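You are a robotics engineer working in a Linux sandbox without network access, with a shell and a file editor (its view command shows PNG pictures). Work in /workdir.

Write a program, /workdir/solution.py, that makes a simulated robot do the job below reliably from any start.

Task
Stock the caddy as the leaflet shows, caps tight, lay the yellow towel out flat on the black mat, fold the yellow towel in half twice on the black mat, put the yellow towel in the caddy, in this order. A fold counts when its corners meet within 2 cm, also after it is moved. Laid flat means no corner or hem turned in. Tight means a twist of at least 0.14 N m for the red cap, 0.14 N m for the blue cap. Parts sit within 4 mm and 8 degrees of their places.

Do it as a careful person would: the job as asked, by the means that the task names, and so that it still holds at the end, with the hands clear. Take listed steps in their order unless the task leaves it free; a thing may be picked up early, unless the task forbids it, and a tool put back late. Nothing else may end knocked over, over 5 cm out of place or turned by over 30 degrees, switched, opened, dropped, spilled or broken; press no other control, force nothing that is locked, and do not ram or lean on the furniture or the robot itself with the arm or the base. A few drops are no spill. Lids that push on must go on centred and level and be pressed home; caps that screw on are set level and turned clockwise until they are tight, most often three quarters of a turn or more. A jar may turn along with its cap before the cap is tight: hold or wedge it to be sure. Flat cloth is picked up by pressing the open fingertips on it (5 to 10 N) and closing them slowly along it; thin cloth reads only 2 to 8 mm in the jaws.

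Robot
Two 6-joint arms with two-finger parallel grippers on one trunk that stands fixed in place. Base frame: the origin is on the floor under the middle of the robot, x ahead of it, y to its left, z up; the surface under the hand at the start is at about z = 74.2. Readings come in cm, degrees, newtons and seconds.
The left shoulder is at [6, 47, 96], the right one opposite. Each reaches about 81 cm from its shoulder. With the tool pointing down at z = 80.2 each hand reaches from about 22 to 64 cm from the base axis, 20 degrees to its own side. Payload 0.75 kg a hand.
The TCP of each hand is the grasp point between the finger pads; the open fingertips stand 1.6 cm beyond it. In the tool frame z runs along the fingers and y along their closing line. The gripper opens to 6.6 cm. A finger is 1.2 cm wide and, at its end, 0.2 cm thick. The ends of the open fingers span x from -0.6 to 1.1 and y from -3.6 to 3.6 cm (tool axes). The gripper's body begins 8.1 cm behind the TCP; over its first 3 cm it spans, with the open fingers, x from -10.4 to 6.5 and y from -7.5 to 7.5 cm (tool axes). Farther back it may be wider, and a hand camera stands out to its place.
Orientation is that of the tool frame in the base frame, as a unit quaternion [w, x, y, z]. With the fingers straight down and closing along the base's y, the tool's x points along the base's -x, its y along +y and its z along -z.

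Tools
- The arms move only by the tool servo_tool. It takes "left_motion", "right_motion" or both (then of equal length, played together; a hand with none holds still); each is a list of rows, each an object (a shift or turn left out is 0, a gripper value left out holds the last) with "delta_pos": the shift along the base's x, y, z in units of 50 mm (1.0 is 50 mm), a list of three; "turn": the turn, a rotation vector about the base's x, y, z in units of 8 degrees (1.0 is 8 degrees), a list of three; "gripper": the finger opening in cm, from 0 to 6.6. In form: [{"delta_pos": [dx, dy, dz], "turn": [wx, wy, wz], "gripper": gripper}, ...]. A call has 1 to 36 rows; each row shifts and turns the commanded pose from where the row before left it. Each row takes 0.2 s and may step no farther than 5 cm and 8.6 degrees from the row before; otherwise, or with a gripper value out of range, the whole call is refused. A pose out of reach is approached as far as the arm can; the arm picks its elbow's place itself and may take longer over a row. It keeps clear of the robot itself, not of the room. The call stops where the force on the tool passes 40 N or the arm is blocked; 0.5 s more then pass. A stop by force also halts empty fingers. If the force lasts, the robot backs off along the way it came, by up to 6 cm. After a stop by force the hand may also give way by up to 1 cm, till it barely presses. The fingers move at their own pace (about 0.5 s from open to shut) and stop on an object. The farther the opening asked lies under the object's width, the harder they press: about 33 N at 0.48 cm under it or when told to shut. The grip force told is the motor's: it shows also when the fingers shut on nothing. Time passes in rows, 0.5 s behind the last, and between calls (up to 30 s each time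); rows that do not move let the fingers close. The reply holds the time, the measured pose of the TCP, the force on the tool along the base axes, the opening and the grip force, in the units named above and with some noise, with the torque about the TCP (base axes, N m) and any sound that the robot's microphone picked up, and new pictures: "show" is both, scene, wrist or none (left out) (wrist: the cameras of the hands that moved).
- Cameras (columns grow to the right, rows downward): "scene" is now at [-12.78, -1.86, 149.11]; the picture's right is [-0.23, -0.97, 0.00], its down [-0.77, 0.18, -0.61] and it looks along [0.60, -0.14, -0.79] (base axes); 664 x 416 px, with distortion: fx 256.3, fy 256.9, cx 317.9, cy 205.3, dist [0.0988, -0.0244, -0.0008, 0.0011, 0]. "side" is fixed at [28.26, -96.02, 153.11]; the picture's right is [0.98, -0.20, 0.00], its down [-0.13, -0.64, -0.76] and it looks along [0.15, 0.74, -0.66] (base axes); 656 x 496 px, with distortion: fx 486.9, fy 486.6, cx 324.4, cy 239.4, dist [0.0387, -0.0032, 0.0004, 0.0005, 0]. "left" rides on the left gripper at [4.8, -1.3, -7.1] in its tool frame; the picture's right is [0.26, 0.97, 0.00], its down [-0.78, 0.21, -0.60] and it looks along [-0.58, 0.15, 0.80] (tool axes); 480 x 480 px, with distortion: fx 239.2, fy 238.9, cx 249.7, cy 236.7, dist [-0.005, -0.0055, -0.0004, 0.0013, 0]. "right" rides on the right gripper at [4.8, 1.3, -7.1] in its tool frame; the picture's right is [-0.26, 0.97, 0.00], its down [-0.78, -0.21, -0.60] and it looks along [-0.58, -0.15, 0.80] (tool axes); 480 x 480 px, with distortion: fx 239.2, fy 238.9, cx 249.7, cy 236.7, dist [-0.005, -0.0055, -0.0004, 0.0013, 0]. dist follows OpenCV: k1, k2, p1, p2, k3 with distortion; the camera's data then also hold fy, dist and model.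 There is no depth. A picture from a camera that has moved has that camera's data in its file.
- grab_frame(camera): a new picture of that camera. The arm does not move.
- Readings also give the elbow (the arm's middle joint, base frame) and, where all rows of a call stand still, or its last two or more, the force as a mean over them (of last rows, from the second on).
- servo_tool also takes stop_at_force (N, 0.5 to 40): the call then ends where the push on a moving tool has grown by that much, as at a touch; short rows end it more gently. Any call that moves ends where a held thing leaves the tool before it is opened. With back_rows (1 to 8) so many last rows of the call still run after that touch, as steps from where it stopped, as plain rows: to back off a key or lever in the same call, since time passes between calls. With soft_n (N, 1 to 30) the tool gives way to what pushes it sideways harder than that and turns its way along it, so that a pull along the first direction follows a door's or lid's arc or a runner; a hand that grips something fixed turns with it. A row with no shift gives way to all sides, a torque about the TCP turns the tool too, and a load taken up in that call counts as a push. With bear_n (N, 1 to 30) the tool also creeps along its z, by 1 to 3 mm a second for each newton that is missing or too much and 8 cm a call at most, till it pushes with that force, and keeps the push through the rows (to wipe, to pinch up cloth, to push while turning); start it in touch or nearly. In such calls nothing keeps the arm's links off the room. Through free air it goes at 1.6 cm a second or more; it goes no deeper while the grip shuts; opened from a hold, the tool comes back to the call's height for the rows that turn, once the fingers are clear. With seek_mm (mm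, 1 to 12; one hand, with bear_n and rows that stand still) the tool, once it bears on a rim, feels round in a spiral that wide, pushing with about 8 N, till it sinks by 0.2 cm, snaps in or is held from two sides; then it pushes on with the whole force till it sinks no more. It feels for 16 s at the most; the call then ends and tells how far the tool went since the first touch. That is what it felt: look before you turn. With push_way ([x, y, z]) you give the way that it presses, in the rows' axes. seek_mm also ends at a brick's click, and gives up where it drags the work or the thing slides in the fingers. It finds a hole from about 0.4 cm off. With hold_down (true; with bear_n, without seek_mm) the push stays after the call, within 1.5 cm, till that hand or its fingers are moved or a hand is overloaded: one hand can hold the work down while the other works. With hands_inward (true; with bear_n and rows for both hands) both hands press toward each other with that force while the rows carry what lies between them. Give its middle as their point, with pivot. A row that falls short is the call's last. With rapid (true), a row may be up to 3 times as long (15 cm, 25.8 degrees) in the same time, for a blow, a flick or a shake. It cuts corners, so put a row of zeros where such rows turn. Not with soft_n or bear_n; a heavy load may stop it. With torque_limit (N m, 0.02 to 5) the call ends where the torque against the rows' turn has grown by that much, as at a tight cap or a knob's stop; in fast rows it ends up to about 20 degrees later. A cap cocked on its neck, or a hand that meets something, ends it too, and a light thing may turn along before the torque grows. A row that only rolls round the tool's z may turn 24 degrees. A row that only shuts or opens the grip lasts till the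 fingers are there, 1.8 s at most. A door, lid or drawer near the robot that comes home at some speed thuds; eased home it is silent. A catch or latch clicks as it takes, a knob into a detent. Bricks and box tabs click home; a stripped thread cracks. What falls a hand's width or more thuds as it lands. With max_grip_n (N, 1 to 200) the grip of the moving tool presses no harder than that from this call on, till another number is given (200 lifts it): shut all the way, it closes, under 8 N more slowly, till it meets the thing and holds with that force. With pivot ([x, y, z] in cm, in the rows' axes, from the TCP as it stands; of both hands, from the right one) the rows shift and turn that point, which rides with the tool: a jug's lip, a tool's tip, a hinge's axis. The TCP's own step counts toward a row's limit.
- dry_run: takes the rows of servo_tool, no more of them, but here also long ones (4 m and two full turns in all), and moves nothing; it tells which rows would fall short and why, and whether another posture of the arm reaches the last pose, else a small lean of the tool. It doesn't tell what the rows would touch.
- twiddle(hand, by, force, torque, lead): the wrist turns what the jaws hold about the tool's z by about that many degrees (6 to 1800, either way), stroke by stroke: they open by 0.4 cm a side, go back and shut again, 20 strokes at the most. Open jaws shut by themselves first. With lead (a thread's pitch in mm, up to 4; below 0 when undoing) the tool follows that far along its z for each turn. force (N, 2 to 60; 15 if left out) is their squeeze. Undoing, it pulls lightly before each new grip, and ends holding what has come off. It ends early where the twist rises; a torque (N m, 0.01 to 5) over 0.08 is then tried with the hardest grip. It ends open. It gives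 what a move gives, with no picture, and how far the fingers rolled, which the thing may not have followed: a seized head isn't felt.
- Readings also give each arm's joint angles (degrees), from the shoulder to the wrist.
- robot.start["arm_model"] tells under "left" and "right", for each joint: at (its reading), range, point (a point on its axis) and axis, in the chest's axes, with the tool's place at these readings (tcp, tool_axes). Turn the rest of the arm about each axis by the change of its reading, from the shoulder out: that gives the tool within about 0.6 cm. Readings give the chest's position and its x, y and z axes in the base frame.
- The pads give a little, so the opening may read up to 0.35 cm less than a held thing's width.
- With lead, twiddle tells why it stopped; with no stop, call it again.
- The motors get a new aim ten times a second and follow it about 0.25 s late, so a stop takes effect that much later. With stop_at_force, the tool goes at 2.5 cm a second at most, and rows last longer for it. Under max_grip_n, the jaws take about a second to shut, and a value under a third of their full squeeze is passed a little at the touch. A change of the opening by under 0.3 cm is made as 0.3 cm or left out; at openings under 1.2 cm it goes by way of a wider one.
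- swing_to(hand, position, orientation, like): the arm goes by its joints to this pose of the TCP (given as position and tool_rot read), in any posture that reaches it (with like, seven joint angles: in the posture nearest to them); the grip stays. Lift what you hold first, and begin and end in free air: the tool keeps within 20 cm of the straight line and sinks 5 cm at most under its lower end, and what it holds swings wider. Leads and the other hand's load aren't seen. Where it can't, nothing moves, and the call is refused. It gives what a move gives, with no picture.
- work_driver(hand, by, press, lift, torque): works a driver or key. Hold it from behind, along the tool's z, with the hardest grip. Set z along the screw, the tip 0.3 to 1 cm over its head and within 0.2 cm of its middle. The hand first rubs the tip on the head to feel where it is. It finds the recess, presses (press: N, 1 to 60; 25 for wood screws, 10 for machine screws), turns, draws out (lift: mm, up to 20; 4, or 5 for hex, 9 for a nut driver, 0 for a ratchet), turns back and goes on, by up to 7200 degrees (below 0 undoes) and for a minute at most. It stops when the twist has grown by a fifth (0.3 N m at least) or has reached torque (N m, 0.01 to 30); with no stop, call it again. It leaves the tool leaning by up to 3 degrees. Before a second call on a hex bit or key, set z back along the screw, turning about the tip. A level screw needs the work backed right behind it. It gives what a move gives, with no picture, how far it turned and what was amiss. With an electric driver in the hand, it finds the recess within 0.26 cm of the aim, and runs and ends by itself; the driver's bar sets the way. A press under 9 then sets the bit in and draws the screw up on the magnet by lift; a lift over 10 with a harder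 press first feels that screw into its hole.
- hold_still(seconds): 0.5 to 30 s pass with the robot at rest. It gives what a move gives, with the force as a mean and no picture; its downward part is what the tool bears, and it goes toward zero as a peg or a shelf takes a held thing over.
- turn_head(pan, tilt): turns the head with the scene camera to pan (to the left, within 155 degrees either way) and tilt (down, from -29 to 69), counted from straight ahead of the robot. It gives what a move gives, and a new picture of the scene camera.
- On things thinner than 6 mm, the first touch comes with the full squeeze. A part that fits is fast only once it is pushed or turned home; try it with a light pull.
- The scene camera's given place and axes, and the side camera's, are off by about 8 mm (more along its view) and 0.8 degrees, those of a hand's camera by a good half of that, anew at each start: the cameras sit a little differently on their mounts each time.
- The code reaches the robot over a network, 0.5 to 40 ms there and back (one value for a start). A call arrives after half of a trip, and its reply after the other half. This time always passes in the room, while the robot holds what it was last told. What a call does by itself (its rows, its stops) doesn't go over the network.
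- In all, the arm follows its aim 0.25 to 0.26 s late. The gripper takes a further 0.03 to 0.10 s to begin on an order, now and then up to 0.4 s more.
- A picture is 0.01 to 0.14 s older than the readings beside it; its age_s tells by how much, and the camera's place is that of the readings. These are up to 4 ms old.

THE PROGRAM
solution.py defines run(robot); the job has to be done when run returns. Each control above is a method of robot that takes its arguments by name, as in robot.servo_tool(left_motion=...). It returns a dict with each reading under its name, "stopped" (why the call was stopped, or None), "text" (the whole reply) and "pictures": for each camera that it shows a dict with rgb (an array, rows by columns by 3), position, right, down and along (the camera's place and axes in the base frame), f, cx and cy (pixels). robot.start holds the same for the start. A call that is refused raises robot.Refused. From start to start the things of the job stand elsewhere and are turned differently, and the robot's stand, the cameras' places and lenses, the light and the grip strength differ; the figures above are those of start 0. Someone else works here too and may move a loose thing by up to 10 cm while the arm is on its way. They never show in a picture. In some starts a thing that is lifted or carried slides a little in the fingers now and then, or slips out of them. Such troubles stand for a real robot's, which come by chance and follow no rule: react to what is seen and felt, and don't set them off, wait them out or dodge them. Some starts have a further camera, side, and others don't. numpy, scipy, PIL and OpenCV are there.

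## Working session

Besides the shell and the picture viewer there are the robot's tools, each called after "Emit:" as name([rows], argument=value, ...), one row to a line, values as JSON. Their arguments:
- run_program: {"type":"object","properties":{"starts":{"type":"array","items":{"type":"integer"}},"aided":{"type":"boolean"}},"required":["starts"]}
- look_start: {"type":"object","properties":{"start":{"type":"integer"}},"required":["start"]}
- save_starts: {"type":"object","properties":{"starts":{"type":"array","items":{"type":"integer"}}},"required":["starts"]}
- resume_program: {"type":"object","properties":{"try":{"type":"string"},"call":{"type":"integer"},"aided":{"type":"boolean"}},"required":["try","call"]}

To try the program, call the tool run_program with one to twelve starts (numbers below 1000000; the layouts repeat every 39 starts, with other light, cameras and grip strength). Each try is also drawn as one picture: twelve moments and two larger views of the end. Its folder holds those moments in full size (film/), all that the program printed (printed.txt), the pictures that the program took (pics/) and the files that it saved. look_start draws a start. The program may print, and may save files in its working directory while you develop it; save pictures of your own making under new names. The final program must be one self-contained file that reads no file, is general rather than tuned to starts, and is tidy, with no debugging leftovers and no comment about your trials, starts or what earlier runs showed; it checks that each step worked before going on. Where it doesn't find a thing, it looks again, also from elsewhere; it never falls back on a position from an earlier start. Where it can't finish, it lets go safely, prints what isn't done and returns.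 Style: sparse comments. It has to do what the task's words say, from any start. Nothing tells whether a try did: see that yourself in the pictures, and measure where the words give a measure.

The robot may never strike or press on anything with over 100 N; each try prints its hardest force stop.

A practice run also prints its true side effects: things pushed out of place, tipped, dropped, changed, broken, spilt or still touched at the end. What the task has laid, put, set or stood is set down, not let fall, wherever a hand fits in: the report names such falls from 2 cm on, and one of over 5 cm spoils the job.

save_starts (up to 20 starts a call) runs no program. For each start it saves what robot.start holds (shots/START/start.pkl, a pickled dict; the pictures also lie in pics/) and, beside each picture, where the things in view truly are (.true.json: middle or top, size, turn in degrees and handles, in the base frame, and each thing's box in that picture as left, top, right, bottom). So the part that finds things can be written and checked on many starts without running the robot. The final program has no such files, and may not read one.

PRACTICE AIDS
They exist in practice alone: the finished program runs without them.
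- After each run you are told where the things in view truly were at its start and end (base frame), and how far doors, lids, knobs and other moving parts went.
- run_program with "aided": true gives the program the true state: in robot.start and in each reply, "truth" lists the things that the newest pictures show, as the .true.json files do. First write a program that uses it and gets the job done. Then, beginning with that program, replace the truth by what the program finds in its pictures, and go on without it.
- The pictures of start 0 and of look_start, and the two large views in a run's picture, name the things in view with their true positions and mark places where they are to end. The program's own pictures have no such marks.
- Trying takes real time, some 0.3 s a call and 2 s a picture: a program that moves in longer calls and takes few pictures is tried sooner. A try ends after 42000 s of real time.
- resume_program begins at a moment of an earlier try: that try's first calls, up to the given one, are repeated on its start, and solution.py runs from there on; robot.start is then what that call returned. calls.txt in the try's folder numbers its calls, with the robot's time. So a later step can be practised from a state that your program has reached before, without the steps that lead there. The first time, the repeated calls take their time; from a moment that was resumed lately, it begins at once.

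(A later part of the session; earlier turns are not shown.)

```bash
cd /workdir && cat src/50_cloth.py src/90_main.py
```

```text
# ---------------------------------------------------------------- the towel

TOWEL = 32.0
CLOTH = MAT_TOP + 0.2
NIPPED, RELEASE, CLOSEST = 0.06, 2.2, 23.0
STEPS = {1: 0.12, 2: 0.45}
TABLETOP = Chart((16, -72), (76, 58), 0.25)


class Shape:
    """The towel's outline, seen from above."""

    def __init__(self, chart, contour):
        self.cell = chart.cell
        self.rim = np.column_stack([chart.low + contour[:, 0, ::-1] * chart.cell, np.full(len(contour), CLOTH)])
        self.inside = chart.xy[cv2.drawContours(np.zeros(chart.xy.shape[:2], np.uint8), [contour], 0, 1, -1) > 0]
        self.area, self.middle = len(self.inside) * chart.cell ** 2, at_height(self.inside.mean(0), CLOTH)

    def around(self, point, radius=3.5):
        """The bearing into the cloth from a point of its rim, and the angle that it fills there."""
        near = self.inside[np.linalg.norm(self.inside - point[:2], axis=1) < radius]
        return bearing(near.mean(0) - point[:2]), 360 * len(near) * self.cell ** 2 / (math.pi * radius ** 2)

    def entry(self, point, way):
        """Where the line through `point` along the bearing `way` enters the cloth."""
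        offsets = self.rim - point
        aside = abs(offsets @ heading(way + 90))
        depths = offsets[aside < aside.min() + 0.6] @ heading(way)
        return point + np.median(depths[depths < depths.min() + 1.5]) * heading(way)

    def squared(self, point, way):
        """Where the two edges cross that meet near `point`; a corner itself may be curled."""
        for side in (1, -1, 1):
            along, across = way + 45 * side, way - 45 * side
            point = point + (self.entry(point + 3 * heading(across), along) - point) @ heading(along) * heading(along)
        return point

    def centred(self, point, way):
        """A tip, shifted sideways to the middle of the cloth just behind it."""
        offsets = (self.inside - point[:2]) @ np.array([heading(way)[:2], heading(way + 90)[:2]]).T
        behind = offsets[(abs(offsets[:, 0] - 2) < 0.8) & (abs(offsets[:, 1]) < 5), 1]
        return point + behind.sum() / max(len(behind), 1) * heading(way + 90)

    def tip(self, way, near=None, within=4.0):
        """The point of the rim that lies farthest back against the bearing `way`."""
        depth = self.rim @ heading(way)
        if near is not None:
            depth = depth + 3 * np.maximum(np.linalg.norm(self.rim - near, axis=1) - within, 0)
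        return self.rim[depth.argmin()]

    def corners(self):
        """Near right, far right, far left and near left, and the bearing of the sides that run ahead."""
        ahead = wrap(cv2.minAreaRect(self.rim[:, :2].astype(np.float32))[2], 90)
        return [self.tip(ahead + 45 + 90 * k) for k in range(4)], ahead

    def stray(self, corners):
        """How far the rim strays from the quadrilateral."""
        polygon = np.array(corners, np.float32)[:, :2].copy()
        return max(abs(cv2.pointPolygonTest(polygon, (float(x), float(y)), True)) for x, y, _ in self.rim)


def spot_towel(view, chart=TABLETOP):
    hue = chart.lay(view, view.share["yellow"], CLOTH) > 0.5
    if hue.sum() * chart.cell ** 2 < 3:
        return None
    paint = chart.lay(view, view.field["yellow"], CLOTH)
    mask = (hue & (paint > 0.3 * np.median(paint[hue]))).astype(np.uint8)
    return Shape(chart, max(cv2.findContours(mask, cv2.RETR_EXTERNAL, cv2.CHAIN_APPROX_NONE)[0], key=cv2.contourArea))


class Hold:
    """A pinch at a point of the rim: at a "tip", a "square" corner or an "edge". `way` leads from there into the cloth.

    The inner finger stands `depth` in along the bearing `into`; the outer one pushes the rim up against it."""

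    def __init__(self, point, way, kind="tip", into=None, depth=2.8, aside=0.0, yaw=None, layers=1, lean=6):
        self.point, self.way, self.kind, self.lean = point, way, kind, lean
        self.into = way if into is None else into
        self.yaw = self.into + 90 if yaw is None else yaw
        self.grip, self.opening, self.step = depth * heading(self.into) + aside, depth + 0.9, STEPS[layers]

    def deepen(self):
        self.grip, self.opening, self.step = self.grip + 0.6 * heading(self.into), self.opening + 0.8, self.step + 0.12

    def dip(self, opening):
        """The tilt that has the outer finger on the mat while the inner one stands on the layers."""
        return min(math.degrees(self.step / opening), 12)

    def middle(self):
        return self.point + self.grip - self.opening / 2 * heading(self.into)

    def standing(self, arm):
        return arm.standing(at_height(self.middle(), MAT_TOP), self.yaw, self.lean, self.into, self.dip(self.opening))

    def pose(self, arm):
        pose = self.standing(arm)[0]
        if pose is None:
            raise Failure(f"the {arm.name} hand can't reach the towel")
        return pose

    def find(self, view, within=3.5):
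        shape = spot_towel(view, Chart(self.point - 9, self.point + 9, 0.1))
        if shape is None:
            raise Failure("the towel is not where it was")
        point = shape.entry(self.point, self.way) if self.kind == "edge" else shape.tip(self.way, self.point, within)
        if self.kind == "square":
            point = min(shape.squared(point, self.way), point, key=lambda one: span(one, point) > 2)
        if self.kind == "bunch":
            point = shape.centred(point, self.way)
        if span(point, self.point) > within + 2:
            raise Failure("the towel is not where it was")
        note("find", self.kind, point, point - self.point, wrap(shape.around(point)[0] - self.way), shape.around(point)[1])  #dbg
        self.point = point


class Tuck(Hold):
    """A pinch that closes across the way into the cloth, and gathers all layers into a ridge."""

    def __init__(self, point, way, kind, depth, opening, lean=6):
        super().__init__(point, way, kind, depth=depth, yaw=way, lean=lean)
        self.opening = opening

    def deepen(self):
        self.grip, self.opening = self.grip + 0.5 * heading(self.way), min(self.opening + 0.8, WIDE_OPEN)

    def dip(self, opening):
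        return 0

    def middle(self):
        return self.point + self.grip


def fingertips(arm):
    return arm.pose.at(TIP)


class Folder:
    def __init__(self, rig, mat):
        self.rig, self.mat = rig, mat
        self.near = mat.p[0] - MAT_SIZE[0] / 2
        self.held, self.slants, self.tried = {}, {}, []

    def holding(self, arm, point, turn):
        return arm.facing(point, 0, turn, TIP, self.slants.get(arm, 0 * UP))

    def survey(self):
        shape = self.rig.search(spot_towel, "towel")
        report("survey", shape)  #dbg
        return shape

    def glance(self):
        shape = spot_towel(self.rig.overview())
        if shape is None:
            raise Failure("the towel is not in sight")
        report("glance", shape)  #dbg
        return shape

    def sweep(self, ways, dips, width, force, steps):
        """Bears down and takes the jaws to `width`, while the finger on the side that `ways` points to stands still."""
        rig, left = self.rig, steps
        while left > 0:
            rows = {}
            for arm, way in ways.items():
                side = arm.pose.R[:, 1] * np.sign(arm.pose.R[:, 1] @ heading(way))
                roll = np.cross(side, UP) * np.clip(dips[arm] - math.degrees(side[2]), -8, 8) / steps
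                side = at_height(side, 0)
                widths = np.linspace(arm.width, max(width, 1.3), left + 1).tolist() + [0.0] * (width == 0)
                shift, out = side * (arm.width - width) / 2, heading(arm.outward(arm.read.p))
                slack = at_height(arm.read.p - arm.aim.p + 0.15 * unit(shift) + 0.4 * out * np.clip(2 * unit(shift) @ out, -1, 1), 0)
                rows[arm] = [{"delta_pos": (slack / 5).tolist()}, {"delta_pos": [0, 0, 0]}] + [
                    {"delta_pos": (side * (before - after) / 10).tolist(), "turn": (roll / 8 * (after > 0)).tolist(), "gripper": after}
                    for before, after in zip(widths, widths[1:])] + [{"gripper": width}]
                arm.aim = arm.aim.nudged(np.r_[slack + shift, left * roll])
            was = {arm: fingertips(arm) + arm.width / 2 * heading(way) for arm, way in ways.items()}  #dbg
            reply = rig.play(rows, bear_n=force, push_way=DOWN, max_grip_n=200)
            note("sweep", *(arm.width for arm in ways), "anchor slid", *(fingertips(arm) + arm.width / 2 * heading(way) - was[arm] for arm, way in ways.items()), (reply["stopped"] or "")[:60])  #dbg
            left = left - 1 if reply["stopped"] and any(abs(arm.width - width) > 0.9 for arm in ways) else 0

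    def gather(self, arms):
        for _ in range(3):
            if self.rig.jaws(arms, 0, 0, bear_n=7, push_way=DOWN, max_grip_n=200)["stopped"] is None:
                return

    def touch(self, goals, force):
        self.rig.steer({arm: goal.raised(3) for arm, goal in goals.items()}, step=2.0)
        self.rig.descend(goals, 1.4, 0.5)
        self.rig.press(goals, force, 4)
        note("pressed", *(arm.pose.to(goal)[:3] for arm, goal in goals.items()), *(fingertips(arm) for arm in goals))  #dbg

    def pinch(self, holds):
        rig, missing = self.rig, dict(holds)
        self.slants = {arm: slant for arm, slant in self.slants.items() if arm in self.held}
        for _ in range(3):
            rig.travel({arm: hold.pose(arm).raised(7) for arm, hold in missing.items()}, 88, grip=WIDE_OPEN)
            for arm, hold in missing.items():
                hold.find(rig.look(arm))
            rig.play({arm: [{"gripper": hold.opening}] for arm, hold in missing.items()})
            self.touch({arm: hold.pose(arm) for arm, hold in missing.items()}, 7)
            grips = {arm: hold.grip + at_height(fingertips(arm) - hold.middle(), 0) for arm, hold in missing.items()}
            if any(isinstance(hold, Tuck) for hold in missing.values()):
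                self.gather(missing)
            else:
                self.sweep({arm: hold.into for arm, hold in missing.items()}, {arm: hold.dip(2.0) for arm, hold in missing.items()}, 0, 6, 3)
            for arm in missing: snap(rig, arm, "shut")  #dbg
            lifted = {arm: [arm.pose.raised(3)] for arm in missing}
            for _ in range(2):
                with suppress(Failure):
                    rig.move(lifted, step=0.8)
                    break
            for arm, hold in list(missing.items()):
                note("grip", grips[arm], arm.width, LOG[-1]["reply"][arm.name + "_finger_force"])  #dbg
                if NIPPED < arm.width < 1.4:
                    missing.pop(arm).grip = grips[arm]
                    self.held[arm] = fingertips(arm), wrap(bearing(arm.pose.R[:, 1]) - 90 - arm.outward(hold.point))
                else:
                    hold.deepen()
            if not missing:
                return
        raise Failure("the towel doesn't come into the fingers")

    def iron(self, strokes):
        """For each (corner, bearing, distance): one finger holds the cloth that far behind the corner, the other wipes it out."""
        goals = {arm: arm.standing(at_height(corner - distance * heading(way), MAT_TOP), way - 90 * arm.side, into=way, dip=1.5)[0]
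                 for arm, (corner, way, distance) in strokes.items()}
        self.rig.travel({arm: goal.raised(5) for arm, goal in goals.items()}, 82, grip=0)
        self.touch(goals, 2)
        for arm in goals: snap(self.rig, arm, "anchored")  #dbg
        self.sweep({arm: way + 180 for arm, (_, way, _) in strokes.items()}, dict.fromkeys(goals, -1.5), WIDE_OPEN, 2, 7)
        for arm in goals: snap(self.rig, arm, "swept")  #dbg
        self.rig.move({arm: [arm.pose.raised(7)] for arm in goals}, step=2.0)
        for arm in goals: snap(self.rig, arm, "ironed")  #dbg

    def lead(self, ways, step=3.0):
        """Leads the fingertips that hold the towel along straight legs, given as (point, yaw)."""
        paths = {arm: [] for arm in ways}
        for stops in zip(*ways.values()):
            excess = sum(heading(arm.outward(point)) * max(norm(point - arm.shoulder) - FULL_REACH, 0)
                         for arm, (point, _) in zip(ways, stops))
            stops = [(point - excess, yaw) for point, yaw in stops]
            turns = {arm: self.held[arm][1] if yaw is None else np.clip(wrap(yaw - arm.outward(point)), -150, 150)
                     for arm, (point, yaw) in zip(ways, stops)}
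            count = max(1, *(math.ceil(max(norm(point - self.held[arm][0]) / step, abs(turns[arm] - self.held[arm][1]) / 40))
                             for arm, (point, _) in zip(ways, stops)))
            for arm, (point, _) in zip(ways, stops):
                (start, was), turn = self.held[arm], turns[arm]
                paths[arm] += [self.holding(arm, start + (point - start) * k, was + (turn - was) * k)
                               for k in np.arange(1, count + 1) / count]
                self.held[arm] = point, turn
        self.rig.move(paths, step=4.9)
        note("led", *(fingertips(arm) for arm in ways), *(arm.width for arm in self.held))  #dbg
        if not all(NIPPED < arm.width < 1.4 for arm in self.held):
            raise Failure("the towel is not in the fingers")

    def release(self, *arms, at=None, rise=0.4, lift=7.0):
        rig = self.rig
        goals = {arm: self.holding(arm, at_height((at or {}).get(arm, self.held[arm][0]), MAT_TOP + rise), self.held[arm][1])
                 for arm in arms}
        rig.descend(goals, 0.8, 0.0)
        if at:
            rig.settle(goals, 0.3, 2)
        for arm in arms: snap(rig, arm, "down")  #dbg
        rig.jaws(arms, RELEASE)
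        note("open", *(fingertips(arm) - goal.at(TIP) for arm, goal in goals.items()))  #dbg
        for arm in arms:
            del self.held[arm]
        self.guide({arm: goal.at(TIP) + lift * UP for arm, goal in goals.items()})
        for arm in arms: snap(rig, arm, "freed")  #dbg

    def guide(self, points):
        """Takes empty fingertips to these points and keeps the way that they face."""
        self.rig.steer({arm: self.holding(arm, point, wrap(bearing(arm.pose.R[:, 1]) - 90 - arm.outward(point)))
                        for arm, point in points.items()}, step=2.0)

    def drop(self):
        """After a failure: whatever is still held is lowered onto the table and let go."""
        for arm in self.held:
            self.held[arm] = fingertips(arm), self.held[arm][1]
        for arm in [arm for arm in self.held if arm.width < NIPPED]:
            del self.held[arm]
        if self.held:
            spots = {arm: vec(np.clip(point[0], self.near + 12, self.near + 24), arm.side * np.clip(arm.side * point[1], 4, 24), CLOTH + 3)
                     for arm, (point, _) in self.held.items()}
            self.rig.travel({arm: arm.facing(spot, 4, self.held[arm][1], TIP) for arm, spot in spots.items()}, 84)
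            self.held = {arm: (spot, self.held[arm][1]) for arm, spot in spots.items()}
            self.release(*self.held)
        self.rig.jaws(self.rig.arms, 3.0)
< truncated lines 287-325 >
... - 27.5) * arm.side * heading(across)
            ways[arm] = [(at_height(rise + (start - rise) * k, CLOTH + height) + heading(line + swing * k) * arm.side * apart / 2,
                          yaw + (0.2 + 0.8 * k) * change) for k, height in ((0, 15), (0.3, length), (0.65, length + 4), (1, length + 4))]
        self.lead(ways, 4.0)
        self.stretch(heading(across))

    def stretch(self, across):
        """Parts the hands till the towel holds them back, then eases off."""
        left, right = arms = self.rig.arms
        for _ in range(11):
            self.rig.command({arm: [arm.aim.shifted(0.8 * arm.side * across)] for arm in arms})
            lag = (left.aim.p - left.read.p - right.aim.p + right.read.p) @ across
            note("stretch", span(fingertips(left), fingertips(right)), lag)  #dbg
            if lag > 2.1:
                break
        middle, apart = (self.held[left][0] + self.held[right][0]) / 2, span(fingertips(left), fingertips(right)) - 0.5 * lag - 0.3
        self.lead({arm: [(middle + across * arm.side * max(apart, CLOSEST) / 2, None)] for arm in arms})
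        snap(self.rig, None, "hang")  #dbg

    def shake(self, way):
        aims = {arm: arm.aim for arm in self.held}
        self.rig.command({arm: [aim.shifted(by * heading(way)) for by in (-7, -7, 1, -7, 1, 1, 0, 0, 0, 0)] for arm, aim in aims.items()},
                         step=14, rapid=True)

    def lay(self, start, way, length, drag):
        """Lays the hanging towel down from `start` along the bearing `way`, and draws it that way all the while."""
        middle = sum(point for point, _ in self.held.values()) / 2
        legs = [(length * k * (2 - k) + drag * k, max(length * (1 - k), 2)) for k in (0.02, 0.15, 0.3, 0.5, 0.7, 0.85, 1)]
        ways = {arm: [(at_height(point - middle + start + by * heading(way), CLOTH + height), arm.outward(point) + turn) for by, height in legs]
                for arm, (point, turn) in self.held.items()}
        self.lead(ways, 2.5)
        return {arm: stops[-1][0] for arm, stops in ways.items()}

    def lay_away(self, body):
        start = vec(self.near + 3, 0, CLOTH)
        self.hang(start, 0, TOWEL - 1, body)
        if OPT["shake"]: self.shake(180)  #dbg
        self.lay(start, 0, TOWEL - 1, min(6, 35 - start[0]))

    def lay_out(self, body):
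        """Lays the towel toward the robot onto the mat."""
        start = vec(self.near + TOWEL + 9, np.clip(-13, self.mat.p[1] - 4, self.mat.p[1] + 4.3), CLOTH)
        self.hang(start, 180, TOWEL - 1, body)
        if OPT["shake"]: self.shake(0)  #dbg
        self.release(*self.rig.arms, at=self.lay(start, 180, TOWEL - 1, 6.5), rise=0.8, lift=5)

    def first_hold(self, shape):
        options = []
        for point in shape.rim[::4]:
            way, angle = shape.around(point)
            arm = min(self.rig.arms, key=lambda one: span(point, one.shoulder))
            cost = angle + 6 * max(span(point, arm.shoulder) - 58, 0) + 60 * sum(span(point, other) < 3 for other in self.tried)
            options.append((cost - 4 * span(point, shape.middle), len(options), arm, point, way))
        arm, point, way = min(options)[2:]
        self.tried.append(point)
        return arm, Tuck(point, way, "tip", 2.2, 4.4)

    def spread(self, shape):
        """Gets two neighbouring corners into the hands, and lays the towel open by them."""
        rig = self.rig
        arm, hold = self.first_hold(shape)
        for swaps in range(4):
            other = rig.arms[arm is rig.left]
            self.pinch({arm: hold})
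            shape, tail = self.trail(arm, hold)
            if swaps and norm(fingertips(arm) - tail) > 42 - 3 * swaps:
                break
            self.lead({arm: [(vec(self.near + 14, 26 * arm.side, CLOTH + 2), None)]})
            self.release(arm)
            rig.park(arm)
            way = shape.around(tail)[0]
            arm, hold = other, Hold(tail, way, yaw=way + 90 * other.side)
        else:
            raise Failure("no corner of the towel is found")
        self.pinch({other: self.beside(other, shape, tail)})
        start, way = vec(self.near + 5, 7 * other.side, CLOTH), -12 * other.side
        self.hang(start, way, 0.8 * TOWEL, shape.middle, square=False)
        self.lay(start, way, 0.8 * TOWEL, 4)
        self.release(other)
        rig.park(other)
        shape = self.glance()
        corner = shape.tip(way)
        note("second", corner, *shape.around(corner), norm(corner - fingertips(arm)))  #dbg
        if not CLOSEST < norm(corner - fingertips(arm)) < TOWEL + 5:
            raise Failure("the towel doesn't open")
        way = shape.around(corner)[0]
        self.pinch({other: Hold(corner, way, yaw=way - 90 * other.side)})
        self.lay_away(shape.middle)
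        self.release(*rig.arms, rise=0.9, lift=5)

    def hems(self, corners, ahead, yaws):
        return {arm: Hold(corner, ahead - 45 * arm.side, "square", ahead, 2.4, 1.2 * heading(ahead - 90 * arm.side), ahead + yaw)
                for arm, corner, yaw in zip(self.rig.arms, (corners[3], corners[0]), yaws)}

    def on_mat(self, corners):
        return all((abs(self.mat.local(corner)[:2]) < vec(*MAT_SIZE) / 2 + 0.4).all() for corner in corners)

    def flatten(self):
        """Gives the corners and the bearing of the towel, once it lies flat on the mat."""
        lays = 0
        for rounds_left in range(OPT["rounds"], -1, -1):
            try:
                shape = self.survey()
                corners, ahead = shape.corners()
                sides, diagonals = ([span(corners[k - step], corners[k]) for k in range(4)] for step in (1, 2))
                note("state", shape.area, ahead, vec(*sides), vec(*diagonals[:2]), vec(*(shape.around(c)[1] for c in corners)), shape.stray(corners), self.on_mat(corners))  #dbg
                flat = min(sides) > TOWEL - 2 and min(diagonals) > 1.34 * TOWEL and shape.stray(corners) < 1.4 and shape.area > 0.99 * TOWEL ** 2
                if flat and self.on_mat(corners) and abs(ahead) < 12:
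                    return corners, ahead
                if not rounds_left:
                    break
                holds = self.hems(corners, ahead, (-90, 90))
                reached = all(hold.standing(arm)[1] < 60 for arm, hold in holds.items())
                if sides[0] < TOWEL - 5 or shape.area < 0.7 * TOWEL ** 2 or not reached or lays == 4:
                    lays = 0
                    self.spread(shape)
                    continue
                self.pinch(holds)
                lays += 1
                if sides[0] < TOWEL - 2.5 or lays == 3:
                    self.lay_away(shape.middle)
                    self.release(*holds, rise=0.9, lift=5)
                elif lays == 2:
                    self.lay_away(shape.middle)
                    self.lay_out(vec(self.near + 20, 0, CLOTH))
                else:
                    self.lay_out(shape.middle)
            except Failure as failure:
                note("FAIL", failure)  #dbg
                self.drop()
        raise Failure("the towel doesn't come to lie flat")

    def folded(self, sizes):
        """Gives the corners and the bearing of the towel, if it lies on the mat as a rectangle of these sides."""
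        shape = self.survey()
        corners, ahead = shape.corners()
        sides = vec(*(span(corners[k - 1], corners[k]) for k in range(4)))
        note("folded", shape.area, ahead, sides, shape.stray(corners), *(corner[:2] for corner in corners))  #dbg
        if abs(sides - np.tile(sizes, 2)).max() > 3.5 or shape.stray(corners) > 2.5 or not self.on_mat(corners):
            raise Failure("the fold is not even")
        return corners, ahead

    def drape(self, holds, angle, line):
        """Hangs the towel and turns it by `angle`, draws its lower half onto the mat with the hem at `line`,
        and brings the held edge back onto that hem. So the held corners need not turn over."""
        middle, turn, ways, marks = sum(hold.point for hold in holds.values()) / 2, rot(0, 0, angle), {}, {}
        for arm, hold in holds.items():
            was, ahead = heading(hold.into), heading(hold.into + angle)
            depth = hold.grip @ was
            length, offset = TOWEL + 1.4 - depth, hold.point + hold.grip - depth * was - middle
            start, end = middle + 14 * was, line - 7 * ahead
            legs = [(-7, length + 3)] * 3 + [(-6, length - 0.5), (3, length - 3), (11, length - 6.5), (22, 16.5),
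                                             (20, 12), (15, 12), (6.5, 6)]
            ways[arm] = [(middle + offset + 6 * was + 14 * UP, hold.yaw)]
            ways[arm] += [(start + (end - start) * k + rot(0, 0, k * angle) @ offset + (length + 3) * UP, hold.yaw + k * angle)
                          for k in (0, 0.25, 0.5, 0.75)]
            ways[arm] += [(line + turn @ offset + by * ahead + height * UP, hold.yaw + angle) for by, height in legs]
            marks[arm] = Hold(line + turn @ (hold.point - middle), hold.way + angle)
        self.lead({arm: stops[:8] for arm, stops in ways.items()}, 3.0)
        snap(self.rig, None, "hang")  #dbg
        self.lead({arm: stops[8:13] for arm, stops in ways.items()}, 2.0)
        snap(self.rig, None, "drawn")  #dbg
        self.lead({arm: stops[13:] for arm, stops in ways.items()}, 2.0)
        snap(self.rig, None, "over")  #dbg
        for arm, mark in marks.items():
            mark.find(self.rig.look(arm))
        one, other = (mark.point for mark in marks.values())
        first, second = (hold.point for hold in holds.values())
        turn = rot(0, 0, bearing(one - other) - bearing(first - second))
        ends = {arm: (one + other) / 2 + turn @ (hold.point + hold.grip - 0.9 * heading(hold.into) - middle) for arm, hold in holds.items()}
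        note("ends", *ends.values())  #dbg
        self.lead({arm: [(at_height(end, CLOTH + 2.2), ways[arm][-1][1])] for arm, end in ends.items()}, 1.5)
        self.release(*holds, at=ends, rise=0.9, lift=5.0)

    def fold_once(self, corners, ahead):
        """Leaves a strip that runs ahead, with the corners on its right."""
        holds = self.hems(corners, ahead, (-90, -90))
        self.pinch(holds)
        line = vec(max(self.near + 18, 44), min(self.mat.p[1] + 4.3, -17), CLOTH)
        self.drape(holds, 90 - ahead, line)

    def fold_again(self, corners, ahead):
        """Takes the near end of the strip over onto the far one. The hands work close together, so they lean apart."""
        left, right = self.rig.arms
        along, across = heading(ahead), heading(ahead + 90)
        holds = {right: Hold(corners[0], ahead + 45, "square", ahead, 3.3, 2.6 * across, ahead + 90, 2),
                 left: Hold(corners[3], ahead - 45, "tip", ahead, 2.4, -1.0 * across, ahead - 90, 2, 33)}
        self.pinch({right: holds[right]})
        self.lead({right: [(at_height(self.held[right][0], CLOTH + 4), None)]})
        snap(self.rig, right, "lifted")  #dbg
        self.slants[right] = 34 * across
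        self.lead({right: [(at_height(self.held[right][0], CLOTH + 3), ahead + 90)]})
        self.rig.steer({right: self.holding(right, *self.held[right])})
        snap(self.rig, right, "leant")  #dbg
        self.pinch({left: holds[left]})
        self.slants[left] = -self.slants[right]
        draw = (max(self.near + 5, 33) - np.mean(corners, 0)[0]) * along
        marks = {left: Hold(corners[2] + draw, ahead - 135), right: Hold(corners[1] + draw, ahead + 135)}
        spine = np.mean(corners, 0) + draw
        starts = {arm: at_height(hold.point + hold.grip, CLOTH) for arm, hold in holds.items()}
        legs = [(-10.5, 10.5), (-5, 12), (1, 12), (TOWEL / 2 - 6, 5.5)]
        ways = {arm: [(start + ((spine - start) @ along + by) * along + height * UP, holds[arm].yaw) for by, height in legs]
                for arm, start in starts.items()}
        self.lead({arm: stops[:1] for arm, stops in ways.items()}, 2.0)
        snap(self.rig, None, "drawn")  #dbg
        self.lead({arm: stops[1:] for arm, stops in ways.items()}, 2.0)
        snap(self.rig, None, "over")  #dbg
        ends = {}
        for arm, mark in marks.items():
            mark.find(self.rig.look(arm))
            ends[arm] = mark.point + 0.65 * holds[arm].grip @ across * across - 1.5 * along
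            note("end", mark.point, holds[arm].grip, ends[arm])  #dbg
        self.lead({arm: [(at_height(end, CLOTH + 3), holds[arm].yaw)] for arm, end in ends.items()}, 1.5)
        self.release(*holds, at=ends, rise=1.3, lift=5.0)
        self.guide({arm: fingertips(arm) + vec(0, 10 * arm.side, 4) for arm in holds})

    def stow(self, corners, ahead, bay):
        """Carries the towel by all four corners at once, and lays it down along a diagonal of the bay."""
        arm, way, length = self.rig.right, ahead + 135, 20.0
        self.pinch({arm: Tuck(corners[1], way, "bunch", 2.3, WIDE_OPEN, -3)})
        start, slope = self.held[arm][0], bay.R @ heading(-45)
        yaw = arm.outward(start) + self.held[arm][1] + wrap(bearing(-slope) - way)
        self.lead({arm: [(at_height(start + 1.5 * heading(way), CLOTH + 8), None)]}, 2.0)
        snap(self.rig, arm, "peeled")  #dbg
        self.lead({arm: [(at_height(start + 7 * heading(way), CLOTH + length + 7), None), (bay.p - 10.5 * slope + (length + 7) * UP, yaw)]
                   + [(bay.p - 10.5 * slope + (length + 2) * UP, yaw)] * 2}, 2.0)
        snap(self.rig, None, "hang")  #dbg
        self.lead({arm: [(bay.p + by * slope + height * UP, yaw)
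                         for by, height in ((-9.5, length), (-3, length - 2.5), (3, length - 7), (7, 6), (8, 2.5))]}, 1.5)
        self.release(arm, rise=0.8)
        shape = self.survey()
        note("stowed", shape.area, bay.local(shape.middle), abs(bay.local(shape.rim)[:, :2]).max())  #dbg
        if abs(bay.local(shape.middle)[:2]).max() > 5 or shape.area < 0.14 * TOWEL ** 2:
            raise Failure("the towel doesn't lie in the caddy")
# ---------------------------------------------------------------- the job

def fold_and_stow(folder, stocker):
    for tries_left in range(OPT["tries"])[::-1]:
        try:
            folder.fold_once(*folder.flatten())
            folder.fold_again(*folder.folded((TOWEL / 2, TOWEL)))
            folder.stow(*folder.folded((TOWEL / 2, TOWEL / 2)), stocker.bay())
            return
        except Failure as failure:
            note("FAIL", failure)  #dbg
            folder.drop()
            if not tries_left:
                raise


def run(robot):
    rig, undone = Rig(robot), ["stocking the caddy", "laying out, folding and stowing the towel"]
    try:
        mat = rig.calibrate()
        choose(rig)  #dbg
        stocker = Stocker(rig, mat)
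        stocker.stock()
        undone.pop(0)
        fold_and_stow(Folder(rig, mat), stocker)
        print("Done.")
    except (Failure, robot.Refused) as failure:
        print(f"Not done: {', '.join(undone)} ({failure}).")
    with suppress(Failure, robot.Refused):
        rig.park(*rig.arms)
```

```bash
cd /workdir && sed -n 283,328p src/50_cloth.py; cat src/40_parts.py
```

```text
            self.rig.travel({arm: arm.facing(spot, 4, self.held[arm][1], TIP) for arm, spot in spots.items()}, 84)
            self.held = {arm: (spot, self.held[arm][1]) for arm, spot in spots.items()}
            self.release(*self.held)
        self.rig.jaws(self.rig.arms, 3.0)

    def trail(self, arm, hold):
        """Hangs the towel from one hand and draws it out across the table, so that a corner trails."""
        (point, turn), x = self.held[arm], self.near + 14
        start, yaw = vec(x, -14 * arm.side, CLOTH + 47), arm.outward(point) + turn - hold.way - 90 * arm.side
        self.lead({arm: [(0.75 * at_height(point, CLOTH + 26) + 0.25 * at_height(start, CLOTH + 26), None),
                         (start, yaw), (start, None)]}, 4.5)
        snap(self.rig, None, "hang")  #dbg
        self.lead({arm: [(vec(x, 8 * arm.side, CLOTH + 32), yaw), (vec(x, 31 * arm.side, CLOTH + 11), yaw)]})
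        shape = self.glance()
        tail = shape.tip(90 * arm.side)
        note("kite", norm(fingertips(arm) - tail), tail, *shape.around(tail))  #dbg
        if norm(fingertips(arm) - tail) > 1.5 * TOWEL:
            raise Failure("the towel is not in the fingers")
        return shape, tail

    def beside(self, arm, shape, tail):
        """A hold on one of the edges that meet at the tail."""
        count, options = len(shape.rim), []
        for step in (1, -1):
            rim = shape.rim[(np.linalg.norm(shape.rim - tail, axis=1).argmin() + step * np.arange(count)) % count]
            rim = rim[:(np.linalg.norm(rim - tail, axis=1) > 9.5).argmax() + 1]
            bend = abs(np.cross(unit(rim[-1] - rim[0]), rim - rim[0])[:, 2]).max()
            hold = Tuck(rim[-1], shape.around(rim[-1])[0], "edge", 1.3, 4.4)
            options.append((hold.standing(arm)[1] + 25 * bend - 2 * rim[-1][0], step, hold))
            note("beside", rim[-1], bend, options[-1][0])  #dbg
        return min(options)[2]

    def hang(self, start, way, length, body, square=True):
        """Lifts the towel by both hands and hangs it taut over `start`, across `way`; `square` turns the pads along it."""
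        left, right = (self.held[arm][0] for arm in self.rig.arms)
        line, across, apart = bearing(left - right), wrap(way, 180) + 90, np.clip(span(left, right) - 1, CLOSEST, 27.5)
        swing, rise, ways = wrap(across - line), 0.375 * (left + right) + 0.25 * body, {}
        for arm, (point, turn) in self.held.items():
            yaw, outward = arm.outward(point) + turn, arm.outward(start + heading(across) * arm.side * apart / 2)
            change = swing + square * wrap(line - yaw, 180)
            change -= 180 * np.sign(yaw + change - outward) * (abs(yaw + change - outward) > 175)
            note("hang", arm.name, turn, change - swing, swing, yaw + change - outward)  #dbg
            self.slants[arm] = 3 * (apart - 27.5) * arm.side * heading(across)
            ways[arm] = [(at_height(rise + (start - rise) * k, CLOTH + height) + heading(line + swing * k) * arm.side * apart / 2,
                          yaw + (0.2 + 0.8 * k) * change) for k, height in ((0, 15), (0.3, length), (0.65, length + 4), (1, length + 4))]
        self.lead(ways, 4.0)
# ---------------------------------------------------------------- bottles and caps

GRIP = {"bottle": vec(0.15, 0, 0), "cap": vec(0.0, 0, 0)}
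GRIP_HEIGHT = {"bottle": 6.0, "cap": 1.9}
CARRY_HEIGHT, TWIST_HEIGHT = 93.0, 2.35
TIGHT, SEATED = 0.22, 4.1


class Stocker:
    def __init__(self, rig, mat):
        self.rig, self.mat = rig, mat
        self.parts = [Part(colour, kind) for kind in ("bottle", "cap") for colour in COLOURS]
        self.wells = rig.search(spot_wells, "caddy")
        self.mouths, self.cloth, self.load = {}, np.zeros((0, 2)), None

    def survey(self):
        self.rig.park(*self.rig.arms)
        view = self.rig.overview()
        for part in self.parts:
            if not part.done:
                part.place = part.spot(view)
                note("survey", part.name, part.place is None or part.place - foot_of(part), part.score)  #dbg
        self.cloth = WORKTOP.xy[WORKTOP.lay(view, view.share["yellow"], TABLE + 1) > 0.5]

    def clearance(self, point, part):
        gaps = [span(point, other.place) - other.radius for other in self.parts
                if other is not part and other.place is not None]
        return min(gaps + [np.linalg.norm(self.cloth - point[:2], axis=1).min(initial=20) + 1])

    def grasp_axes(self, arm, part):
        options = []
        for turn in range(-90, 91, 15):
            pose = arm.facing(part.place + GRIP_HEIGHT[part.kind] * UP, 0, turn)
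            room = min(self.clearance(pose.at(vec(0, y, 0)), part) for y in (-4.5, 4.5))
            options.append((abs(turn) * (0.01 + abs(pose.R[2, 1])) - min(room, 2.5), pose.R))
        return min(options, key=lambda option: option[0])[1]

    def find_in_hand(self, arm, part, held):
        """The part's pose in the tool frame, and the picture, with the hand and the part hidden."""
        if not part.fills(arm):
            raise Failure(f"the {part.name} is not in the fingers")
        view, spread = self.rig.look(arm, hide_fingers=False), (0.4, 0.15, 0.4, 1, 4)
        guess = arm.pose.carry(held)
        foot, quality = fit_part(view, part, guess, spread, 0.15)
        q0 = quality  #dbg
        if quality < 0.8:
            pivot = GRIP_HEIGHT[part.kind] * UP
            for drop, tilt in ((0, 0), (0.6, 0), (1.2, 0), (0.3, 12), (0.3, -12)):
                slid = guess.carry(placing(pivot, pivot - drop * UP, rot(0, tilt, 0)))
                other, better = fit_part(view, part, slid, spread, 0.5)
                if better > quality + 0.1:
                    foot, quality = other, better
        note("hand", arm.name, part.name, arm.width, arm.pose.relative(foot).p, rotvec(foot.R.T @ upright(foot.p, bearing(foot.R[:, 0])).R)[:2], q0, quality, "err", foot.p - foot_of(part))  #dbg
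        view.hide_fingers(arm.pose, arm.width)
        view.hide(foot.at(np.vstack([circle(part.radius, z) for z in (0, min(part.height, SHOULDER_HEIGHT))])), 3)
        self.load = arm, part, arm.pose.relative(foot)
        return self.load[2], view

    def pick(self, arm, part):
        rig = self.rig
        for _ in range(4):
            R, expected = self.grasp_axes(arm, part), part.place
            above = placing(vec(-2.5, 0, 0), expected + (part.height + 6) * UP, R)
            rig.travel({arm: above if arm.reaches(above) else arm.facing(above.p)}, CARRY_HEIGHT, grip=WIDE_OPEN)
            view = rig.look(arm)
            part.place = part.spot(view, Chart(expected - 13, expected + 13, 0.25))
            if part.place is None:
                raise Failure(f"the {part.name} is not where it was")
            foot, quality = fit_part(view, part, upright(part.place))
            note("above", arm.name, part.name, "coarse", part.place - foot.p, part.score, "err", foot.p - foot_of(part), quality)  #dbg
            if span(foot.p, expected) > 2.5:
                continue
            rig.descend({arm: placing(GRIP[part.kind], foot.p, R)}, part.height + 2.8)
            foot, quality = fit_part(rig.look(arm), part, upright(foot.p, bearing(R[:, 0])), reach=0.5)
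            note("hover", foot.p - foot_of(part), quality)  #dbg
            if quality > 0.55:
                break
        else:
            raise Failure(f"the {part.name} won't stay put")
        grasp = placing(GRIP[part.kind], foot.p + GRIP_HEIGHT[part.kind] * UP, R)
        rig.descend({arm: grasp}, 1.0, 0.0)
        note("grasp", arm.pose.to(grasp))  #dbg
        rig.settle({arm: grasp}, 0.2)
        rig.jaws([arm], 0, max_grip_n=25)
        held = arm.pose.relative(foot)
        held = Pose(held.p * vec(1, 0, 1), held.R)
        rig.move({arm: [grasp.raised(3)]}, step=1.5)
        return self.find_in_hand(arm, part, held)[0]

    def holding(self, arm, held, foot, yaw):
        """The hand's pose that stands the held part upright with its foot at `foot`."""
        R = Rotation.align_vectors([UP], [arm.pose.R @ held.R[:, 2]])[0].as_matrix() @ arm.pose.R
        return placing(held.p, foot, rot(0, 0, yaw - bearing(R[:, 1]) + 90) @ R)

    def let_go(self, arm, part, rise):
        self.load = None
        self.rig.jaws([arm], 2 * part.radius + 0.6, WIDE_OPEN)
        self.rig.move({arm: [arm.pose.raised(rise)]}, step=2.5)

    def put_down(self, arm, part, held):
        """Stands the held part on a free spot that both hands reach."""
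        rig = self.rig
        spots = [vec(x, y, TABLE) for x in range(27, 40) for y in range(-12, 7)]

        def cost(spot):
            margins = vec(*MAT_SIZE) / 2 - abs(self.mat.local(spot)[:2])
            return (max(span(spot, one.shoulder) for one in rig.arms) + 5 * max(7.5 - self.clearance(spot, part), 0)
                    + 50 * (abs(margins[1]) < 3.2 or margins[0] < 4.5))

        spot = min(spots, key=cost)
        if abs(self.mat.local(spot)[1]) < MAT_SIZE[1] / 2:
            spot = at_height(spot, MAT_TOP)
        rig.travel({arm: self.holding(arm, held, spot + 3 * UP, arm.outward(spot))}, CARRY_HEIGHT)
        held = self.find_in_hand(arm, part, held)[0]
        rig.descend({arm: self.holding(arm, held, spot, arm.outward(spot))}, 1.0, -0.1)
        part.place = at_height(arm.pose.carry(held).p, TABLE)
        note("put", arm.pose.carry(held).p - spot)  #dbg
        self.let_go(arm, part, part.height)
        rig.park(arm)

    def fetch(self, part):
        left, right = self.rig.arms
        if part.place is None:
            part.place = self.rig.search(part.spot, part.name)
        if not right.reaches(Pose(part.place + 9 * UP, tool(right.outward(part.place)))):
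            self.put_down(left, part, self.pick(left, part))
        return self.pick(right, part)

    def seat_bottle(self, part, held):
        rig, arm, well = self.rig, self.rig.right, self.wells[part.colour]
        yaw = arm.outward(well)
        rig.travel({arm: self.holding(arm, held, well + 6 * UP, yaw)}, CARRY_HEIGHT)
        held, view = self.find_in_hand(arm, part, held)
        well, quality = fit_well(view, part.colour, well, (20, 12, 7, 4, 2.5))
        note("well", well - well_of(part), quality)  #dbg
        if quality < 0.5:
            raise Failure("the caddy is not where it was")
        rig.descend({arm: self.holding(arm, held, well, yaw)}, 3.8, 2.2)
        held, view = self.find_in_hand(arm, part, held)
        well, quality = fit_well(view, part.colour, well, (6, 4, 2.5))
        note("well", well - well_of(part), quality, "off", arm.pose.carry(held).p - well, "true", foot_of(part) - well_of(part))  #dbg
        goal = {arm: self.holding(arm, held, well, yaw)}
        rig.descend(goal, 1.1, 0.3, -0.6)
        note("down", arm.pose.carry(held).p - well)  #dbg
        for seek in (4, 7):
            if well[2] - arm.pose.carry(held).p[2] < 0.35:
                rig.press([arm], 8, 12, seek_mm=seek)
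                note("seek", seek, arm.pose.carry(held).p - well)  #dbg
        if well[2] - arm.pose.carry(held).p[2] < 0.35:
            raise Failure(f"the {part.name} doesn't enter its well")
        rig.command({arm: [arm.aim.raised(CADDY_FLOOR - 0.3 - arm.pose.carry(held).p[2])]}, step=0.8)
        foot = arm.pose.carry(self.find_in_hand(arm, part, held)[0]).p
        note("home", foot - well, LOG[-2]["reply"]["right_ft_force"])  #dbg
        if well[2] - foot[2] < 2.4:
            raise Failure(f"the {part.name} doesn't go down its well")
        self.let_go(arm, part, 7)
        foot, quality = fit_part(rig.look(arm), part, upright(foot))
        note("seated", foot.p - well, quality, "true", foot_of(part) - well_of(part), truth(part.colour + " sample bottle", "tilt"))  #dbg
        if quality < 0.4 or span(foot.p, well) > 0.8:
            raise Failure(f"the {part.name} doesn't stand in its well")
        self.wells[part.colour], self.mouths[part.colour] = well, foot.at(BOTTLE_HEIGHT * UP)

    def screw_cap(self, part, held):
        rig, arm, mouth = self.rig, self.rig.right, self.mouths[part.colour]
        bottle, yaw = Part(part.colour, "bottle"), arm.outward(mouth)
        rig.travel({arm: self.holding(arm, held, mouth + 8 * UP + 2.2 * heading(yaw), yaw)}, CARRY_HEIGHT)
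        held, view = self.find_in_hand(arm, part, held)
        foot, quality = fit_part(view, bottle, upright(mouth - BOTTLE_HEIGHT * UP))
        note("mouth", foot.at(BOTTLE_HEIGHT * UP) - mouth, quality)  #dbg
        mouth = foot.at(BOTTLE_HEIGHT * UP)
        goal = {arm: self.holding(arm, held, mouth, yaw)}
        for rise in (2.6, 1.4, 0.4, -0.6):
            rig.descend(goal, rise)
            note("down", rise, arm.pose.carry(held).p - mouth)  #dbg
        rig.press([arm], 6, 4)
        held = self.find_in_hand(arm, part, held)[0]
        note("on", arm.pose.carry(held).p - mouth, "true", foot_of(part) - foot_of(bottle), yaws(part))  #dbg
        if arm.pose.carry(held).p[2] > mouth[2] - 0.15:
            rig.press([arm], 6, 12, seek_mm=3)
            note("seek", arm.pose.carry(held).p - mouth)  #dbg
        if span(arm.pose.carry(held).p, mouth) > 0.7:
            raise Failure(f"the {part.name} doesn't sit on its bottle")
        self.load, part.done = None, True
        foot = self.tighten(arm, part, held)
        self.let_go(arm, part, 7)
        view = rig.look(arm)
        foot, quality = fit_part(view, part, upright(foot), (0.3, 0.3, 0.3, 3, 3), 0.5)
        well = fit_well(view, part.colour, self.wells[part.colour])[0]
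        note("capped", foot.p - well, foot.R[:2, 2], quality, "true", foot_of(part) - foot_of(bottle), foot_of(bottle) - well_of(part), yaws(part))  #dbg
        if quality < 0.4 or span(foot.p, well) > 1.0:
            raise Failure(f"the {part.name} doesn't sit on its bottle")

    def twist(self, arm, held, angle, force):
        """Turns the held cap clockwise about its axis while bearing on it; gives the torque."""
        cap, lag = arm.pose.carry(held), arm.joints(arm.aim) - arm.joints(arm.pose)
        path = [arm.forward(arm.joints(Pose(cap.p, cap.R @ rot(0, 0, -turn)).carry(cap.relative(arm.pose))) + lag)
                for turn in [0, *np.linspace(0, angle, math.ceil(angle / 8) + 1)]]
        reply = self.rig.command({arm: path}, bear_n=force, push_way=DOWN, hold_down=True)
        note("twist", angle, force, reply[arm.name + "_torque"][2], vec(*reply[arm.name + "_torque"][:2]), *np.round(reply[arm.name + "_ft_force"]).astype(int), arm.width, (reply["stopped"] or "")[:50], yaws(Part("red" if arm.pose.p[1] > np.mean([w[1] for w in self.wells.values()]) else "blue", "cap")))  #dbg
        return 0 if reply["stopped"] else reply[arm.name + "_torque"][2]

    def regrip(self, arm, part, held, roll):
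        """Takes the cap anew with the wrist at `roll`, and so high that the fingertips stay off the bottle's shoulder."""
        rig, guess, back = self.rig, arm.pose.carry(held).p, arm.joints(arm.aim)[5] - roll
        rig.jaws([arm], 6.0)
        rig.command({arm: [Pose(arm.aim.p + UP, arm.aim.R @ rot(0, 0, -back * k)) for k in (0.5, 1, 1)]}, rapid=True)
        yaw = bearing(arm.pose.R[:, 1]) - 90
        foot, quality = fit_part(rig.look(arm, False), part, upright(guess, yaw), (0.3, 0.3, 0.3, 1, 1), 0.5)
        foot = foot.p if quality > 0.5 else guess
        goal = {arm: Pose(foot + TWIST_HEIGHT * UP, tool(yaw))}
        rig.descend(goal, 0.0)
        rig.settle(goal, 0.15)
        rig.jaws([arm], 0)
        note("regrip", foot - guess, quality, foot[2] - self.wells[part.colour][2], arm.pose.local(foot), "true", foot_of(part) - foot_of(Part(part.colour, "bottle")), yaws(part))  #dbg
        if not part.fills(arm):
            raise Failure(f"the {part.name} is not in the fingers")
        return Pose(vec(0, 0, arm.pose.local(foot)[2]), tool(0))

    def tighten(self, arm, part, held):
        """Runs the cap down its two turns. Bearing on it then wedges the bottle in its well, so that it takes the twist."""
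        self.rig.jaws([arm], 0, max_grip_n=200)
        self.twist(arm, held, 150, 6)
        for _ in range(2):
            held = self.regrip(arm, part, held, -160)
            self.twist(arm, held, 304, 6)
        for force in (14, 16, 18, 20, 22, 24, 24):
            held = self.regrip(arm, part, held, -60)
            foot = arm.pose.carry(held).p
            torque = min(self.twist(arm, held, 40, force) for _ in range(2))
            note("tight", torque, foot[2] - self.wells[part.colour][2], arm.pose.at(TIP)[2] - foot[2])  #dbg
            if torque > TIGHT and foot[2] < self.wells[part.colour][2] + SEATED and arm.pose.at(TIP)[2] > foot[2] + 0.2:
                return foot
        raise Failure(f"the {part.name} doesn't get tight")

    def recover(self):
        if self.load and self.load[1].fills(self.load[0]):
            self.put_down(*self.load)
        self.load = None
        self.rig.jaws(self.rig.arms, WIDE_OPEN)
        self.survey()
        self.follow(spot_wells(self.rig.overview()))

    def follow(self, wells):
        """Takes over the places of the wells, if the caddy has been moved."""
        if wells and max(span(wells[colour], self.wells[colour]) for colour in COLOURS) > 3.5:
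            self.wells = wells

    def bay(self):
        self.follow(spot_caps(self.rig.overview()))
        red, blue = (self.wells[colour] for colour in COLOURS)
        return upright(at_height((red + blue) / 2, CADDY_FLOOR), bearing(red - blue) - 90).carry(upright(vec(-RINGS_TO_BAY, 0, 0)))

    def stock(self):
        self.survey()
        for part in self.parts:
            for tries_left in (3, 2, 1, 0):
                try:
                    (self.screw_cap if part.kind == "cap" else self.seat_bottle)(part, self.fetch(part))
                    break
                except Failure as failure:
                    note("FAIL", failure)  #dbg
                    self.recover()
                    if part.done or not tries_left:
                        raise
            part.place, part.done = self.wells[part.colour], True
            self.rig.park(self.rig.right)
```

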